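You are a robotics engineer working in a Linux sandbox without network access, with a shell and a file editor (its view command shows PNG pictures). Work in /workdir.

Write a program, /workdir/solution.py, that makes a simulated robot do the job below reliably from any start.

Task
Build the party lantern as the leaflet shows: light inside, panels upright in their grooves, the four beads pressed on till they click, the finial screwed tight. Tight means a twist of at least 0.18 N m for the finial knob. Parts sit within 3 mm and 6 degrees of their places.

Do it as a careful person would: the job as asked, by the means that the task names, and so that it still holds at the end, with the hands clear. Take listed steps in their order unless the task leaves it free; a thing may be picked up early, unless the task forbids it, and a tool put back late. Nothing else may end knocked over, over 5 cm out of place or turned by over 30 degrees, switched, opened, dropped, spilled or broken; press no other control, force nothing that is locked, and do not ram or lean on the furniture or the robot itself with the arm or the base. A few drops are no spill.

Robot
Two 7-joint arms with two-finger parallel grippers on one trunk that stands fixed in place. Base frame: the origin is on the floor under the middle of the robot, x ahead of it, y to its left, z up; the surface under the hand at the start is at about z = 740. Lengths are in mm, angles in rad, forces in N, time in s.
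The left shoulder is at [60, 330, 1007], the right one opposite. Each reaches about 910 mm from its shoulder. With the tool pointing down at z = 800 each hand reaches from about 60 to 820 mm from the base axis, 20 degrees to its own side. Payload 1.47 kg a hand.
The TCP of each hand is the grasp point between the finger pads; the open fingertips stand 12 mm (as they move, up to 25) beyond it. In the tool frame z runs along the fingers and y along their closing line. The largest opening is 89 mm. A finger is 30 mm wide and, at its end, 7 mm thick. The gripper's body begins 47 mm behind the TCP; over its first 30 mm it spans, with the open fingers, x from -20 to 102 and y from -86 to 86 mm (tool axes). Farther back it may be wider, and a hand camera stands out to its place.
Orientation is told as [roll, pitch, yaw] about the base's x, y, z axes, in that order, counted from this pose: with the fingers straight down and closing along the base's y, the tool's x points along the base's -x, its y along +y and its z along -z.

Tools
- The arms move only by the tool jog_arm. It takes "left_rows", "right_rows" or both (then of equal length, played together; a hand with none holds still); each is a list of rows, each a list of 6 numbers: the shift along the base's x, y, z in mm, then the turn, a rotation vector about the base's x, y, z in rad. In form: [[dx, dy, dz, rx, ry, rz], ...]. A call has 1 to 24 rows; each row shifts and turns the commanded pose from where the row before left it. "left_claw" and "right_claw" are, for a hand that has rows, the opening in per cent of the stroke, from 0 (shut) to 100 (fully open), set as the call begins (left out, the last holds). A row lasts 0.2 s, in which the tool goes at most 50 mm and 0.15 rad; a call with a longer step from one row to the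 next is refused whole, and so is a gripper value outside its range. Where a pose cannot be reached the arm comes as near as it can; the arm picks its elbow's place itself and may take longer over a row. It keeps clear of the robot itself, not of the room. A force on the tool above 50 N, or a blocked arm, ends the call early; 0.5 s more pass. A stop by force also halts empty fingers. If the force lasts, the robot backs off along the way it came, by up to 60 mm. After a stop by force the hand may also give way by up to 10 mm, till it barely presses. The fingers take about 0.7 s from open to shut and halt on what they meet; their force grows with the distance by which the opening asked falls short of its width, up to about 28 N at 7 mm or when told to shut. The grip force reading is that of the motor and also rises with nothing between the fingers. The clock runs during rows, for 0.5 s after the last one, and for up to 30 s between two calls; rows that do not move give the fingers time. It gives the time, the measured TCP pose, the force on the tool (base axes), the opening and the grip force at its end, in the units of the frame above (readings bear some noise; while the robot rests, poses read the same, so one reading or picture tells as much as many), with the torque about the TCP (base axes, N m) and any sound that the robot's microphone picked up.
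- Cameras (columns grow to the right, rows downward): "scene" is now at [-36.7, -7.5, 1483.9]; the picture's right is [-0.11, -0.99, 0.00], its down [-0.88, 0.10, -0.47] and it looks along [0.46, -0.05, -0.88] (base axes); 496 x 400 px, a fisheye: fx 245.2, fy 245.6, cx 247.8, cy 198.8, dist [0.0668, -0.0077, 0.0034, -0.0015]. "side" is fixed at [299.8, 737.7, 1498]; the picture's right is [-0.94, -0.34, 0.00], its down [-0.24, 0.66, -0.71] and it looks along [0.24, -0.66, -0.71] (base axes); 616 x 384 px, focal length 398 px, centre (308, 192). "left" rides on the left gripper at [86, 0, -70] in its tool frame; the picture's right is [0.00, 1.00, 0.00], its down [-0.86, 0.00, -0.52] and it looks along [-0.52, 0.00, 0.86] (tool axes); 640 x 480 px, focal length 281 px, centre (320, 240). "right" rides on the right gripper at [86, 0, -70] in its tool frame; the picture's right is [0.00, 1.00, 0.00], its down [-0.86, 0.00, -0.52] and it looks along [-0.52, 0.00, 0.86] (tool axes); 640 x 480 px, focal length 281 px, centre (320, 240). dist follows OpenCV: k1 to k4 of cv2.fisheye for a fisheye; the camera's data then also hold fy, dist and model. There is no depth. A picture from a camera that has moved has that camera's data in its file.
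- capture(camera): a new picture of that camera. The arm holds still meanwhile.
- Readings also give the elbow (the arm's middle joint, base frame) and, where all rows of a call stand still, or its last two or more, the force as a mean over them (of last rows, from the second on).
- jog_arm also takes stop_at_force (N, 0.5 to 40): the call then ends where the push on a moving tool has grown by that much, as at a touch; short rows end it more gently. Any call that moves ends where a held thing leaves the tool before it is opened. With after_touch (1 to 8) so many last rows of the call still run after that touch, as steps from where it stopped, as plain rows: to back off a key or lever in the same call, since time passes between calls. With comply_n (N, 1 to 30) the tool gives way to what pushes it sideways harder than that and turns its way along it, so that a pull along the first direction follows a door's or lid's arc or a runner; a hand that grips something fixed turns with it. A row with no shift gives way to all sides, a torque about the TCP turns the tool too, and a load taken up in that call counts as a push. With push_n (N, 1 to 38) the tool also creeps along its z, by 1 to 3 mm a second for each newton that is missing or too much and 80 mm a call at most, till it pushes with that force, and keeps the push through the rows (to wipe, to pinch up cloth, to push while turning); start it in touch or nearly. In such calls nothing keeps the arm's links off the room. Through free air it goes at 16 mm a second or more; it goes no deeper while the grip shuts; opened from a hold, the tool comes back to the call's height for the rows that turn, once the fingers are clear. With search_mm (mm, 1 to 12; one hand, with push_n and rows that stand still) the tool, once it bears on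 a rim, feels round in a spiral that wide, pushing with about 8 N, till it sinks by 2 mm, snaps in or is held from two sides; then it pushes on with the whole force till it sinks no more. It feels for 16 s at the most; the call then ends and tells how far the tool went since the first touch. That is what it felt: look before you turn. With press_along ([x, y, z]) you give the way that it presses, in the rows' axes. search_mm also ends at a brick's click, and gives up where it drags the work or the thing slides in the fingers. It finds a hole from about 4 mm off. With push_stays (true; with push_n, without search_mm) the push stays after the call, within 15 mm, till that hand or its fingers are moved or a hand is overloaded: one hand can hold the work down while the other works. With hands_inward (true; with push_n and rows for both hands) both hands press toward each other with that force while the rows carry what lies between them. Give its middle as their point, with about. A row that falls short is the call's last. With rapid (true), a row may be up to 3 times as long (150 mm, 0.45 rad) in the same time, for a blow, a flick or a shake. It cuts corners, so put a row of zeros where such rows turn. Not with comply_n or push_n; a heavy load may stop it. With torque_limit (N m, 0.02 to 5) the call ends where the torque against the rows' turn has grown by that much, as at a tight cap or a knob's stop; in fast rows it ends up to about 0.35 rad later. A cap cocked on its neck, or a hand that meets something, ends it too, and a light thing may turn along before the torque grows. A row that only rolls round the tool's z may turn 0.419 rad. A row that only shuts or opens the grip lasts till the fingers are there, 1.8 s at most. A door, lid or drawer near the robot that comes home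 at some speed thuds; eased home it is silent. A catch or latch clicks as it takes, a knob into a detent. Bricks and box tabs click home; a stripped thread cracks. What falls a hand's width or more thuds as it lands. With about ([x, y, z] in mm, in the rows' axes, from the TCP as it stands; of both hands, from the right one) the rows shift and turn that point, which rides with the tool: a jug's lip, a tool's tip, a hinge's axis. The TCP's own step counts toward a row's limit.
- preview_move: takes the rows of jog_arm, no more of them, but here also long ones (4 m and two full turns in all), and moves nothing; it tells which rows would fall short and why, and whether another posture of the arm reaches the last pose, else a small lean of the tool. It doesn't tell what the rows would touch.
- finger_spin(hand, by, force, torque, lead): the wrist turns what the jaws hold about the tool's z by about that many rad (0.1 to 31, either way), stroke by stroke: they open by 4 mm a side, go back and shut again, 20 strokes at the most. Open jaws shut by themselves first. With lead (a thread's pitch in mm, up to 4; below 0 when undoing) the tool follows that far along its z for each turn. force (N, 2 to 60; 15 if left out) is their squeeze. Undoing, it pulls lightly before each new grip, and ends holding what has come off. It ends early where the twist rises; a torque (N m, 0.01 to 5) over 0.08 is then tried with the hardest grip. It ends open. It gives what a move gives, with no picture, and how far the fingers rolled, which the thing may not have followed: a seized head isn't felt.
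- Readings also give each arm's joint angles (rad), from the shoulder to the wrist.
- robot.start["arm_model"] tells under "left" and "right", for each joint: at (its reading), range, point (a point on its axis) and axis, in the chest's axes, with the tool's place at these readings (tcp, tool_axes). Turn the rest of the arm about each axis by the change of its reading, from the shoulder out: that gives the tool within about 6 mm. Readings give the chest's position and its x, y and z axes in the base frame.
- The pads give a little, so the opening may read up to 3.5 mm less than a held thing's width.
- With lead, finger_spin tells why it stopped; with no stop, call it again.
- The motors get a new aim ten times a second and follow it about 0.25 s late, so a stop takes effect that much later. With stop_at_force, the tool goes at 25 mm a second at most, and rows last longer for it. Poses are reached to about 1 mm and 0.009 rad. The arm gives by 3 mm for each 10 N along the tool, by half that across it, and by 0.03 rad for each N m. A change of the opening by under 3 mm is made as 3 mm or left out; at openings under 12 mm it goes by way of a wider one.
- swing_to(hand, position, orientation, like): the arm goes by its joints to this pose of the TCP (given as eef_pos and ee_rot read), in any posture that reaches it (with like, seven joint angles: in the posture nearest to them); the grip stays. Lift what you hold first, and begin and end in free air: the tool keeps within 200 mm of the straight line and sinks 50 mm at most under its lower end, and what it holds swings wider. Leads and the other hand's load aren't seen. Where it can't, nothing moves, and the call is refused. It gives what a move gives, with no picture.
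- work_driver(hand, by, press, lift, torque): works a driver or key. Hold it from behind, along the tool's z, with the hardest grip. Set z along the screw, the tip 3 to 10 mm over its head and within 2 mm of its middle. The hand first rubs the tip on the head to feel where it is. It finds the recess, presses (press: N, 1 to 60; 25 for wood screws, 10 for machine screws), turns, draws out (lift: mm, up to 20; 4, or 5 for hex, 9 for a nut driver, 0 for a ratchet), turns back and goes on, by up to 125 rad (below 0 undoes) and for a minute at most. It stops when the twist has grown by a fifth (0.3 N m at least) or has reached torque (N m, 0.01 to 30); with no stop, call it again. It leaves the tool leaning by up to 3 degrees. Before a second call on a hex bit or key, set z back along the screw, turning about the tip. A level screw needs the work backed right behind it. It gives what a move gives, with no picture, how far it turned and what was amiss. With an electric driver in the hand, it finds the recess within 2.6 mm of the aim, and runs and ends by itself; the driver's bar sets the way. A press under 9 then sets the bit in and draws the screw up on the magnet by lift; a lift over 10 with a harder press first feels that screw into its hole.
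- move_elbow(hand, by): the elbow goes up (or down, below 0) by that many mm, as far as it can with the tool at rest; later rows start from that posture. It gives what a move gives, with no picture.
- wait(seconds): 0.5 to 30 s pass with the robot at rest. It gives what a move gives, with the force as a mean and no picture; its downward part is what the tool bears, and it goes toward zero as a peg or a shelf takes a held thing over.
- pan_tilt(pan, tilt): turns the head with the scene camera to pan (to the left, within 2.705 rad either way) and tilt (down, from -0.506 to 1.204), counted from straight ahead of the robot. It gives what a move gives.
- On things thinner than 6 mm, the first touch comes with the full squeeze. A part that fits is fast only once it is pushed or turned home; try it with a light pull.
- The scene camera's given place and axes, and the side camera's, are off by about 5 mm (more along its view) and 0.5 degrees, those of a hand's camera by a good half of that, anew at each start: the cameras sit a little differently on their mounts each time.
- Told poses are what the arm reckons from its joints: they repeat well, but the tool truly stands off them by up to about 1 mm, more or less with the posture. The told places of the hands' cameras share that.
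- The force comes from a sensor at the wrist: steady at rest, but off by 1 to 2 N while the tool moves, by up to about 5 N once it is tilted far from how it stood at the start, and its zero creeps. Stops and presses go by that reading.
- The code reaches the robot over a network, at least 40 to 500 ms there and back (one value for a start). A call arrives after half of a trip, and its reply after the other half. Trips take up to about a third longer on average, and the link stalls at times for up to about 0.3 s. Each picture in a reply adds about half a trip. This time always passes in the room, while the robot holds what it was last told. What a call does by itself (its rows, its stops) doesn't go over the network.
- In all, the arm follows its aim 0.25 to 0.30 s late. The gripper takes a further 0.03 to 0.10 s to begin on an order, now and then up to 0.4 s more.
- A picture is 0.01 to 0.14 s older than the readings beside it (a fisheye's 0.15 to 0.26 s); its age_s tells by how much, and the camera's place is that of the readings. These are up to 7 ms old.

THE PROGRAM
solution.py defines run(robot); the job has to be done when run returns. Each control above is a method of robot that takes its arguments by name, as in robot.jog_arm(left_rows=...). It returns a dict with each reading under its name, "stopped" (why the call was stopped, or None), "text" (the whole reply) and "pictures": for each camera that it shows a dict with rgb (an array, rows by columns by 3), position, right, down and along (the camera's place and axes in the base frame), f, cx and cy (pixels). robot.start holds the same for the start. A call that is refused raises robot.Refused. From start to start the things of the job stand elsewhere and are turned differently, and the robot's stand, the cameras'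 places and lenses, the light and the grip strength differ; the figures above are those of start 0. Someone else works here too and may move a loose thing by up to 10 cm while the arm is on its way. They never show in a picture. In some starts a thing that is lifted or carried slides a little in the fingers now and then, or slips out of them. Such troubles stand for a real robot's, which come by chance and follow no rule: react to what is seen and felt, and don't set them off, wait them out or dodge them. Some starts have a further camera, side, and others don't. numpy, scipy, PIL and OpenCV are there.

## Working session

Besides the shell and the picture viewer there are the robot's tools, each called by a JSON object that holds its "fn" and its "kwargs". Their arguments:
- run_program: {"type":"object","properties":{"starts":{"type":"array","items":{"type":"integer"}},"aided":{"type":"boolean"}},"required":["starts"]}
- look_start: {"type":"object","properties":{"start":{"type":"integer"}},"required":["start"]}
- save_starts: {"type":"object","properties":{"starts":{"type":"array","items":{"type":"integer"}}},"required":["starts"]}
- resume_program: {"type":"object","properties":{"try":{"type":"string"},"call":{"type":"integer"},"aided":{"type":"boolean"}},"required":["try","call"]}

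Start 0 reads:
clock: 0.0
left_eef_pos: [359.3, 291.7, 1093.9]
left_ee_rot: [0.0, 0.0, 0.0]
left_wrist_force: [0.0, 0.0, 0.0]
left_ft_torque: [0.0, 0.0, 0.0]
left_opening: 88.7
left_gripper_force: 0.0
left_joint angles: [0.822, -0.691, -0.459, 2.197, -0.286, 1.581, -2.686]
left_elbow: [-25.2, 456.1, 1263.0]
right_eef_pos: [389.2, -47.6, 1084.7]
right_ee_rot: [0.002, 0.0, -0.002]
right_wrist_force: [0.0, 0.0, 0.0]
right_ft_torque: [0.0, 0.0, 0.0]
right_opening: 88.7
right_gripper_force: 0.0
right_joint angles: [0.642, -0.152, 0.059, 1.869, 0.01, 1.424, -2.44]
right_elbow: [64.0, -323.1, 1304.9]
chest position: [-0.1, -0.1, 1007.0]
chest axes: [[1.0, 0.0, 0.0], [0.0, 1.0, 0.0], [0.0, 0.0, 1.0]]
head pan, tilt: [-0.113, 1.086]
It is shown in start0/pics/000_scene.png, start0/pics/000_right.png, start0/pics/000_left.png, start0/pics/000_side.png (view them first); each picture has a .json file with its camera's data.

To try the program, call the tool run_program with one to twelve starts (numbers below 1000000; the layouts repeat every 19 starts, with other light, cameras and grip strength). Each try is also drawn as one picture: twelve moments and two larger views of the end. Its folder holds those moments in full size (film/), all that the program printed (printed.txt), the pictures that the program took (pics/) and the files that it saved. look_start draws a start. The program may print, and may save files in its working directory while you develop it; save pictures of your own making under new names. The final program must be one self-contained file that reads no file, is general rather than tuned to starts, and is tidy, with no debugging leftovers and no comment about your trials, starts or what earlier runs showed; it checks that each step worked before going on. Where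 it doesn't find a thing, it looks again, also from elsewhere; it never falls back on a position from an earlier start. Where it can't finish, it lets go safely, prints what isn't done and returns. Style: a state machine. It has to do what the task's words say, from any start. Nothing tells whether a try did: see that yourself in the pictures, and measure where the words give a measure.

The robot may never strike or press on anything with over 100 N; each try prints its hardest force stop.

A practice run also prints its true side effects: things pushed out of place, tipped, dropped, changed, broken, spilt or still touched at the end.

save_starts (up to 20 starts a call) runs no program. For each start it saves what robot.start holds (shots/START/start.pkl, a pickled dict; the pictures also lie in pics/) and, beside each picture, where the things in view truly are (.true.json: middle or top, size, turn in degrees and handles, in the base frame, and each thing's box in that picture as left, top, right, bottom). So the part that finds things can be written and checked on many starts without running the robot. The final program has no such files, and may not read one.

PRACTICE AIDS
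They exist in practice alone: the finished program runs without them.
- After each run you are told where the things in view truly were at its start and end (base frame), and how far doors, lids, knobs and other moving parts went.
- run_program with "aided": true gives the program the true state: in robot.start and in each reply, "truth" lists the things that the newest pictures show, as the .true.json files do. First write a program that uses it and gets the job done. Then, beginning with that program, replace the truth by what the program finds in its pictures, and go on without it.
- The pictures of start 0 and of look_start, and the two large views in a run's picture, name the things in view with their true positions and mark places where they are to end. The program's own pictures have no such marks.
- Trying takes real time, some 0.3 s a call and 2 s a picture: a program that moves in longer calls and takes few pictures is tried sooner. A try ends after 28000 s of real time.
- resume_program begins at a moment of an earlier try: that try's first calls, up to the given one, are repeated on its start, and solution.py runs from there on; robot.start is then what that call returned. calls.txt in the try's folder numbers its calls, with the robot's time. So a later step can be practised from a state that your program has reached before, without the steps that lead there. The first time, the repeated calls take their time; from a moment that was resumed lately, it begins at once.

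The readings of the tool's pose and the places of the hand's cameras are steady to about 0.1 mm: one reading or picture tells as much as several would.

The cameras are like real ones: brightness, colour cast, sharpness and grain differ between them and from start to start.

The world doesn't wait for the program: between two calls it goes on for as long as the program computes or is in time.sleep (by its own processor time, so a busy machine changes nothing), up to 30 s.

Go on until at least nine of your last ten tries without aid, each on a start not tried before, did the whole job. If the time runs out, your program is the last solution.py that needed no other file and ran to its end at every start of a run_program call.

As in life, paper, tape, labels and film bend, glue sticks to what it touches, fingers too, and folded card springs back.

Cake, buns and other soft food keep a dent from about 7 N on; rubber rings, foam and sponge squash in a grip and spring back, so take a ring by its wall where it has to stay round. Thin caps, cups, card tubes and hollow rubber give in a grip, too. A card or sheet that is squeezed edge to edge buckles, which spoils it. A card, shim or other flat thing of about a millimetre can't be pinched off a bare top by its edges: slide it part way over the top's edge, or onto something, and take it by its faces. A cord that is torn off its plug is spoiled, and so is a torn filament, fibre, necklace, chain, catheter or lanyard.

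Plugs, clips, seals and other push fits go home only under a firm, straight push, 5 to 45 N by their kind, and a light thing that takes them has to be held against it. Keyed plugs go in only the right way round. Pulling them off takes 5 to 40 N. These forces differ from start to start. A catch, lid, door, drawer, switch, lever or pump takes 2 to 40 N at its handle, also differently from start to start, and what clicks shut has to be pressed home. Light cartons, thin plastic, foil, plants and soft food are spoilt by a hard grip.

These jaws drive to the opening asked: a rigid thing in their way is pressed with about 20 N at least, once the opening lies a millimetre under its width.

```bash
cd /workdir; ls -laR . | head -50; cat start0/pics/*.json; nproc; free -g; python3 -V
```

```text
.:
total 16
drwxr-xr-x  4 agent agent 4096 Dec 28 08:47 .
drwxr-xr-x 22 root  root  4096 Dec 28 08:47 ..
drwxr-xr-x  2 agent agent 4096 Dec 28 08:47 pics
drwxr-xr-x  3 agent agent 4096 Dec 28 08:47 start0

./pics:
total 8
drwxr-xr-x 2 agent agent 4096 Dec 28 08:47 .
drwxr-xr-x 4 agent agent 4096 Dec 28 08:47 ..

./start0:
total 12
drwxr-xr-x 3 agent agent 4096 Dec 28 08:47 .
drwxr-xr-x 4 agent agent 4096 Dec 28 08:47 ..
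drwxr-xr-x 2 agent agent 4096 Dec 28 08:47 pics

./start0/pics:
total 1604
drwxr-xr-x 2 agent agent   4096 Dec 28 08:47 .
drwxr-xr-x 3 agent agent   4096 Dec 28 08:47 ..
-rw-r--r-- 1 agent agent    192 Jan  1  1970 000_left.json
-rw-r--r-- 1 agent agent 486283 Jan  1  1970 000_left.png
-rw-r--r-- 1 agent agent    187 Jan  1  1970 000_right.json
-rw-r--r-- 1 agent agent 410293 Jan  1  1970 000_right.png
-rw-r--r-- 1 agent agent    271 Jan  1  1970 000_scene.json
-rw-r--r-- 1 agent agent 329967 Jan  1  1970 000_scene.png
-rw-r--r-- 1 agent agent    197 Jan  1  1970 000_side.json
-rw-r--r-- 1 agent agent 382089 Jan  1  1970 000_side.png
{"position": [274.0, 291.9, 1164.4], "right": [0.0015, 1.0, 0.0002], "down": [0.8566, -0.0014, 0.516], "along": [0.516, -0.0006, -0.8566], "f": 281.0, "cx": 320.0, "cy": 240.0, "age_s": 0.043}{"position": [304.0, -47.5, 1155.0], "right": [0.0021, 1.0, 0.0012], "down": [0.856, -0.0025, 0.517], "along": [0.517, -0.0, -0.856], "f": 281.0, "cx": 320.0, "cy": 240.0, "age_s": 0.048}{"position": [-36.7, -7.5, 1483.9], "right": [-0.1133, -0.9936, 0.0], "down": [-0.8785, 0.1002, -0.467], "along": [0.464, -0.0529, -0.8842], "f": 245.2, "cx": 247.8, "cy": 198.8, "fy": 245.6, "dist": [0.0668, -0.0077, 0.0034, -0.0015], "model": "fisheye", "age_s": 0.165}{"position": [299.8, 737.7, 1498.0], "right": [-0.9391, -0.3437, 0.0], "down": [-0.2427, 0.6631, -0.7081], "along": [0.2434, -0.6649, -0.7061], "f": 397.7, "cx": 308.0, "cy": 192.0, "age_s": 0.073}2
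               total        used        free      shared  buff/cache   available
Mem:               3           0           3           0           0           3
Swap:              0           0           0
Python 3.13.15
```

View /workdir/start0/pics/000_scene.png

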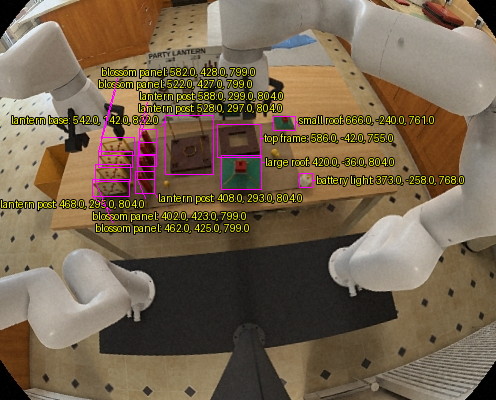

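View /workdir/start0/pics/000_right.png

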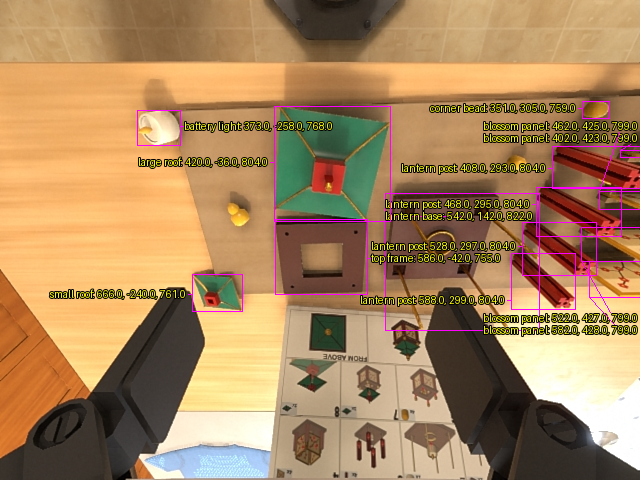

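View /workdir/start0/pics/000_left.png

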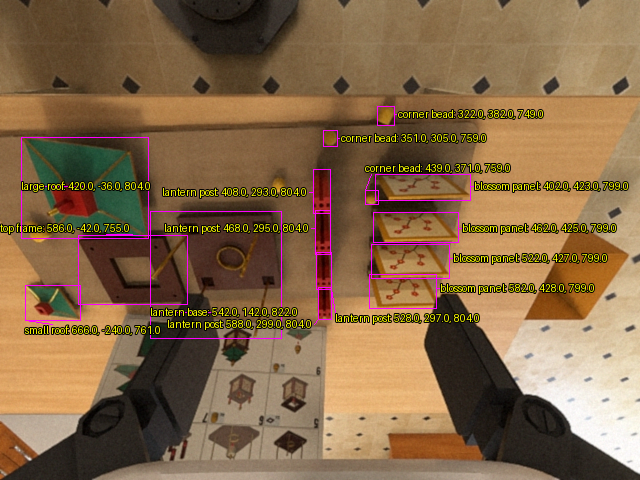

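View /workdir/start0/pics/000_side.png

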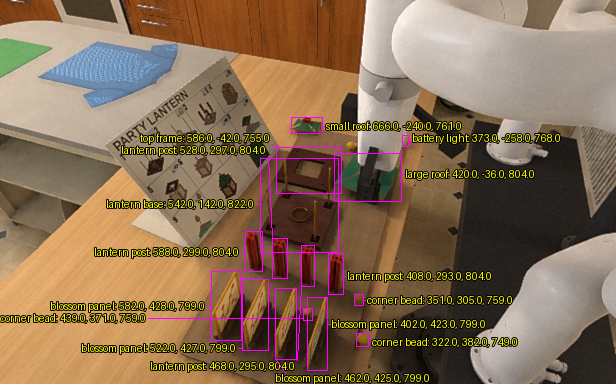

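{"fn": "save_starts", "kwargs": {"starts": [0,1,2,3,4,5,6,7,8,9,10,11,12,13,14,15,16,17,18]}}

```text
shots/0: start.pkl, pics/000_scene.true.json, pics/000_right.true.json, pics/000_left.true.json, pics/000_side.true.json
shots/1: start.pkl, pics/000_scene.true.json, pics/000_right.true.json, pics/000_left.true.json, pics/000_side.true.json
shots/2: start.pkl, pics/000_scene.true.json, pics/000_right.true.json, pics/000_left.true.json, pics/000_side.true.json
shots/3: start.pkl, pics/000_scene.true.json, pics/000_right.true.json, pics/000_left.true.json, pics/000_side.true.json
shots/4: start.pkl, pics/000_scene.true.json, pics/000_right.true.json, pics/000_left.true.json, pics/000_side.true.json
shots/5: start.pkl, pics/000_scene.true.json, pics/000_right.true.json, pics/000_left.true.json, pics/000_side.true.json
shots/6: start.pkl, pics/000_scene.true.json, pics/000_right.true.json, pics/000_left.true.json, pics/000_side.true.json
shots/7: start.pkl, pics/000_scene.true.json, pics/000_right.true.json, pics/000_left.true.json, pics/000_side.true.json
shots/8: start.pkl, pics/000_scene.true.json, pics/000_right.true.json, pics/000_left.true.json, pics/000_side.true.json
shots/9: start.pkl, pics/000_scene.true.json, pics/000_right.true.json, pics/000_left.true.json, pics/000_side.true.json
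shots/10: start.pkl, pics/000_scene.true.json, pics/000_right.true.json, pics/000_left.true.json, pics/000_side.true.json
shots/11: start.pkl, pics/000_scene.true.json, pics/000_right.true.json, pics/000_left.true.json, pics/000_side.true.json
shots/12: start.pkl, pics/000_scene.true.json, pics/000_right.true.json, pics/000_left.true.json, pics/000_side.true.json
shots/13: start.pkl, pics/000_scene.true.json, pics/000_right.true.json, pics/000_left.true.json, pics/000_side.true.json
shots/14: start.pkl, pics/000_scene.true.json, pics/000_right.true.json, pics/000_left.true.json, pics/000_side.true.json
shots/15: start.pkl, pics/000_scene.true.json, pics/000_right.true.json, pics/000_left.true.json, pics/000_side.true.json
shots/16: start.pkl, pics/000_scene.true.json, pics/000_right.true.json, pics/000_left.true.json, pics/000_side.true.json
shots/17: start.pkl, pics/000_scene.true.json, pics/000_right.true.json, pics/000_left.true.json, pics/000_side.true.json
shots/18: start.pkl, pics/000_scene.true.json, pics/000_right.true.json, pics/000_left.true.json, pics/000_side.true.json
```

```bash
cd /workdir; ls shots/0 shots/0/pics; cat shots/0/pics/000_scene.true.json; echo; cat shots/0/pics/000_left.true.json; python3 -c "
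import pickle
d=pickle.load(open('shots/0/start.pkl','rb'))
for k,v in d.items():
    if k=='pictures':
        for c,p in v.items(): print(c,{a:(b if a!='rgb' else b.shape) for a,b in p.items()})
    else: print(k,':',v)
"; pip list 2>/dev/null
```

```text
shots/0:
pics
start.pkl

shots/0/pics:
000_left.json
000_left.png
000_left.true.json
000_right.json
000_right.png
000_right.true.json
000_scene.json
000_scene.png
000_scene.true.json
000_side.json
000_side.png
000_side.true.json
{"time_s": 0.0, "things": [{"name": "lantern base", "centre": [542.0, 142.0, 822.0], "size": [150.0, 150.0, 146.0], "yaw": -88.0, "tilt": 0, "foot_top_z": [749.0, 895.0], "box": [165, 115, 213, 174]}, {"name": "battery light", "centre": [373.0, -258.0, 768.0], "size": [38.0, 38.0, 47.0], "yaw": 118.0, "tilt": 23, "foot_top_z": [737.0, 800.0], "box": [299, 173, 312, 187]}, {"name": "lantern post", "centre": [408.0, 293.0, 804.0], "size": [20.0, 20.0, 110.0], "yaw": -88.0, "tilt": 0, "foot_top_z": [749.0, 859.0], "box": [135, 171, 154, 193]}, {"name": "lantern post", "centre": [468.0, 295.0, 804.0], "size": [20.0, 20.0, 110.0], "yaw": -88.0, "tilt": 0, "foot_top_z": [749.0, 859.0], "box": [137, 155, 154, 179]}, {"name": "lantern post", "centre": [528.0, 297.0, 804.0], "size": [20.0, 20.0, 110.0], "yaw": -88.0, "tilt": 0, "foot_top_z": [749.0, 859.0], "box": [138, 142, 156, 166]}, {"name": "lantern post", "centre": [588.0, 299.0, 804.0], "size": [20.0, 20.0, 110.0], "yaw": -88.0, "tilt": 0, "foot_top_z": [749.0, 859.0], "box": [139, 129, 156, 154]}, {"name": "blossom panel", "centre": [402.0, 423.0, 799.0], "size": [96.0, 4.0, 101.0], "yaw": -88.0, "tilt": 2, "foot_top_z": [749.0, 850.0], "box": [92, 179, 129, 196]}, {"name": "blossom panel", "centre": [462.0, 425.0, 799.0], "size": [96.0, 4.0,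 101.0], "yaw": -88.0, "tilt": 2, "foot_top_z": [749.0, 850.0], "box": [95, 164, 130, 181]}, {"name": "blossom panel", "centre": [522.0, 427.0, 799.0], "size": [96.0, 4.0, 101.0], "yaw": -88.0, "tilt": 2, "foot_top_z": [749.0, 850.0], "box": [98, 151, 132, 167]}, {"name": "blossom panel", "centre": [582.0, 428.0, 799.0], "size": [96.0, 4.0, 101.0], "yaw": -88.0, "tilt": 2, "foot_top_z": [749.0, 850.0], "box": [101, 137, 134, 155]}, {"name": "top frame", "centre": [586.0, -42.0, 755.0], "size": [144.0, 144.0, 12.0], "yaw": -88.0, "tilt": 0, "foot_top_z": [749.0, 761.0], "box": [217, 124, 260, 157]}, {"name": "large roof", "centre": [420.0, -36.0, 804.0], "size": [132.0, 132.0, 110.0], "yaw": 82.0, "tilt": 0, "foot_top_z": [749.0, 859.0], "box": [221, 155, 261, 189]}, {"name": "small roof", "centre": [666.0, -240.0, 761.0], "size": [80.0, 80.0, 26.0], "yaw": -86.0, "tilt": 12, "foot_top_z": [740.0, 782.0], "box": [273, 116, 295, 130]}, {"name": "corner bead", "centre": [351.0, 305.0, 759.0], "size": [18.0, 18.0, 21.0], "yaw": 140.0, "tilt": 0, "foot_top_z": [749.0, 770.0]}, {"name": "corner bead", "centre": [439.0, 371.0, 759.0], "size": [18.0, 18.0, 21.0], "yaw": -100.0, "tilt": 0, "foot_top_z": [749.0, 770.0]}, {"name": "corner bead", "centre": [322.0, 382.0, 749.0], "size": [18.0, 18.0, 21.0], "yaw": 68.0, "tilt": 90, "foot_top_z": [738.0, 760.0]}]}
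{"time_s": 0.0, "things": [{"name": "lantern base", "centre": [542.0, 142.0, 822.0], "size": [150.0, 150.0, 146.0], "yaw": -88.0, "tilt": 0, "foot_top_z": [749.0, 895.0], "box": [150, 211, 281, 338]}, {"name": "battery light", "centre": [373.0, -258.0, 768.0], "size": [38.0, 38.0, 47.0], "yaw": 118.0, "tilt": 23, "foot_top_z": [737.0, 800.0]}, {"name": "lantern post", "centre": [408.0, 293.0, 804.0], "size": [20.0, 20.0, 110.0], "yaw": -88.0, "tilt": 0, "foot_top_z": [749.0, 859.0], "box": [313, 169, 330, 213]}, {"name": "lantern post", "centre": [468.0, 295.0, 804.0], "size": [20.0, 20.0, 110.0], "yaw": -88.0, "tilt": 0, "foot_top_z": [749.0, 859.0], "box": [315, 210, 330, 254]}, {"name": "lantern post", "centre": [528.0, 297.0, 804.0], "size": [20.0, 20.0, 110.0], "yaw": -88.0, "tilt": 0, "foot_top_z": [749.0, 859.0], "box": [316, 252, 331, 289]}, {"name": "lantern post", "centre": [588.0, 299.0, 804.0], "size": [20.0, 20.0, 110.0], "yaw": -88.0, "tilt": 0, "foot_top_z": [749.0, 859.0], "box": [318, 287, 331, 319]}, {"name": "blossom panel", "centre": [402.0, 423.0, 799.0], "size": [96.0, 4.0, 101.0], "yaw": -88.0, "tilt": 2, "foot_top_z": [749.0, 850.0], "box": [375, 174, 470, 200]}, {"name": "blossom panel", "centre": [462.0, 425.0, 799.0], "size": [96.0, 4.0, 101.0], "yaw": -88.0, "tilt": 2, "foot_top_z": [749.0, 850.0], "box": [373, 212, 458, 242]}, {"name": "blossom panel", "centre": [522.0, 427.0, 799.0], "size": [96.0, 4.0, 101.0], "yaw": -88.0, "tilt": 2, "foot_top_z": [749.0, 850.0], "box": [371, 244, 449, 278]}, {"name": "blossom panel", "centre": [582.0, 428.0, 799.0], "size": [96.0, 4.0, 101.0], "yaw": -88.0, "tilt": 2, "foot_top_z": [749.0, 850.0], "box": [369, 274, 436, 308]}, {"name": "top frame", "centre": [586.0, -42.0, 755.0], "size": [144.0, 144.0, 12.0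], "yaw": -88.0, "tilt": 0, "foot_top_z": [749.0, 761.0], "box": [78, 235, 187, 304]}, {"name": "large roof", "centre": [420.0, -36.0, 804.0], "size": [132.0, 132.0, 110.0], "yaw": 82.0, "tilt": 0, "foot_top_z": [749.0, 859.0], "box": [21, 137, 148, 238]}, {"name": "small roof", "centre": [666.0, -240.0, 761.0], "size": [80.0, 80.0, 26.0], "yaw": -86.0, "tilt": 12, "foot_top_z": [740.0, 782.0], "box": [25, 285, 80, 320]}, {"name": "corner bead", "centre": [351.0, 305.0, 759.0], "size": [18.0, 18.0, 21.0], "yaw": 140.0, "tilt": 0, "foot_top_z": [749.0, 770.0], "box": [323, 130, 337, 146]}, {"name": "corner bead", "centre": [439.0, 371.0, 759.0], "size": [18.0, 18.0, 21.0], "yaw": -100.0, "tilt": 0, "foot_top_z": [749.0, 770.0], "box": [365, 190, 378, 204]}, {"name": "corner bead", "centre": [322.0, 382.0, 749.0], "size": [18.0, 18.0, 21.0], "yaw": 68.0, "tilt": 90, "foot_top_z": [738.0, 760.0], "box": [377, 106, 394, 125]}]}stopped : None
text : clock: 0.0
left_eef_pos: [359.3, 291.7, 1093.9]
left_ee_rot: [0.0, 0.0, 0.0]
left_wrist_force: [0.0, 0.0, 0.0]
left_ft_torque: [0.0, 0.0, 0.0]
left_opening: 88.7
left_gripper_force: 0.0
left_joint angles: [0.822, -0.691, -0.459, 2.197, -0.286, 1.581, -2.686]
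left_elbow: [-25.2, 456.1, 1263.0]
right_eef_pos: [389.2, -47.6, 1084.7]
right_ee_rot: [0.002, 0.0, -0.002]
right_wrist_force: [0.0, 0.0, 0.0]
right_ft_torque: [0.0, 0.0, 0.0]
right_opening: 88.7
right_gripper_force: 0.0
right_joint angles: [0.642, -0.152, 0.059, 1.869, 0.01, 1.424, -2.44]
right_elbow: [64.0, -323.1, 1304.9]
chest position: [-0.1, -0.1, 1007.0]
chest axes: [[1.0, 0.0, 0.0], [0.0, 1.0, 0.0], [0.0, 0.0, 1.0]]
head pan, tilt: [-0.113, 1.086]
clock : 0.0
left_eef_pos : [359.3, 291.7, 1093.9]
left_ee_rot : [0.0, 0.0, 0.0]
left_wrist_force : [0.0, 0.0, 0.0]
left_ft_torque : [0.0, 0.0, 0.0]
left_opening : 88.7
left_gripper_force : 0.0
left_joint angles : [0.822, -0.691, -0.459, 2.197, -0.286, 1.581, -2.686]
left_elbow : [-25.2, 456.1, 1263.0]
right_eef_pos : [389.2, -47.6, 1084.7]
right_ee_rot : [0.002, 0.0, -0.002]
right_wrist_force : [0.0, 0.0, 0.0]
right_ft_torque : [0.0, 0.0, 0.0]
right_opening : 88.7
right_gripper_force : 0.0
right_joint angles : [0.642, -0.152, 0.059, 1.869, 0.01, 1.424, -2.44]
right_elbow : [64.0, -323.1, 1304.9]
chest position : [-0.1, -0.1, 1007.0]
chest axes : [[1.0, 0.0, 0.0], [0.0, 1.0, 0.0], [0.0, 0.0, 1.0]]
head pan, tilt : [-0.113, 1.086]
scene {'position': array([ -36.7,   -7.5, 1483.9]), 'right': array([-0.1133, -0.9936,  0.    ]), 'down': array([-0.8785,  0.1002, -0.467 ]), 'along': array([ 0.464 , -0.0529, -0.8842]), 'f': 245.2, 'cx': 247.8, 'cy': 198.8, 'fy': 245.6, 'dist': array([ 0.0668, -0.0077,  0.0034, -0.0015]), 'model': 'fisheye', 'age_s': 0.165, 'rgb': (400, 496, 3)}
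right {'position': array([ 304. ,  -47.5, 1155. ]), 'right': array([0.0021, 1.    , 0.0012]), 'down': array([ 0.856 , -0.0025,  0.517 ]), 'along': array([ 0.517, -0.   , -0.856]), 'f': 281.0, 'cx': 320.0, 'cy': 240.0, 'age_s': 0.048, 'rgb': (480, 640, 3)}
left {'position': array([ 274. ,  291.9, 1164.4]), 'right': array([1.5e-03, 1.0e+00, 2.0e-04]), 'down': array([ 0.8566, -0.0014,  0.516 ]), 'along': array([ 5.160e-01, -6.000e-04, -8.566e-01]), 'f': 281.0, 'cx': 320.0, 'cy': 240.0, 'age_s': 0.043, 'rgb': (480, 640, 3)}
side {'position': array([ 299.8,  737.7, 1498. ]), 'right': array([-0.9391, -0.3437,  0.    ]), 'down': array([-0.2427,  0.6631, -0.7081]), 'along': array([ 0.2434, -0.6649, -0.7061]), 'f': 397.7, 'cx': 308.0, 'cy': 192.0, 'age_s': 0.073, 'rgb': (384, 616, 3)}
arm_model : {'left': {'at': [0.82275, -0.69063, -0.45832, 2.19754, -0.28571, 1.58197, -2.68554], 'range': [[-3.05433, 3.05433], [-2.02458, 2.05949], [-3.05433, 3.05433], [-0.05236, 3.15905], [-3.05433, 3.05433], [-1.65806, 3.10669], [-3.05433, 3.05433]], 'point': [[60.0, 330.0, 0.0], [60.0, 330.0, 0.0], [-67.0, 466.8, 225.9], [-25.2, 456.0, 255.8], [291.1, 325.1, 333.8], [291.1, 325.1, 333.8], [359.3, 291.6, 236.8]], 'axis': [[0.0, 0.0, -1.0], [0.7331, 0.6801, 0.0], [0.4333, -0.467, -0.7708], [0.4255, 0.86, -0.2818], [-0.8976, 0.4406, -0.0106], [0.4406, 0.8977, 0.0], [0.0005, -0.0002, 1.0]], 'slides': [False, False, False, False, False, False, False], 'tcp': [359.2, 291.6, 87.0], 'tool_axes': [[-1.0, 0.0003, 0.0005], [0.0003, 1.0, 0.0002], [-0.0005, 0.0002, -1.0]]}, 'right': {'at': [0.64211, -0.15254, 0.06021, 1.86907, 0.01012, 1.42384, -2.44032], 'range': [[-3.05433, 3.05433], [-2.02458, 2.05949], [-3.05433, 3.05433], [-0.05236, 3.15905], [-3.05433, 3.05433], [-1.65806, 3.10669], [-3.05433, 3.05433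]], 'point': [[60.0, -330.0, 0.0], [60.0, -330.0, 0.0], [24.3, -356.7, 289.6], [63.9, -323.1, 297.6], [331.2, -96.9, 324.4], [331.2, -96.9, 324.4], [389.3, -47.8, 227.5]], 'axis': [[0.0, 0.0, 1.0], [-0.5989, 0.8008, 0.0], [-0.1217, -0.091, 0.9884], [-0.6455, 0.7637, -0.0091], [0.7565, 0.6376, -0.1455], [-0.6444, 0.7647, 0.0009], [0.0002, 0.0014, -1.0]], 'slides': [False, False, False, False, False, False, False], 'tcp': [389.4, -47.6, 77.7], 'tool_axes': [[-1.0, 0.001, -0.0002], [0.001, 1.0, 0.0014], [0.0002, 0.0014, -1.0]]}}
```

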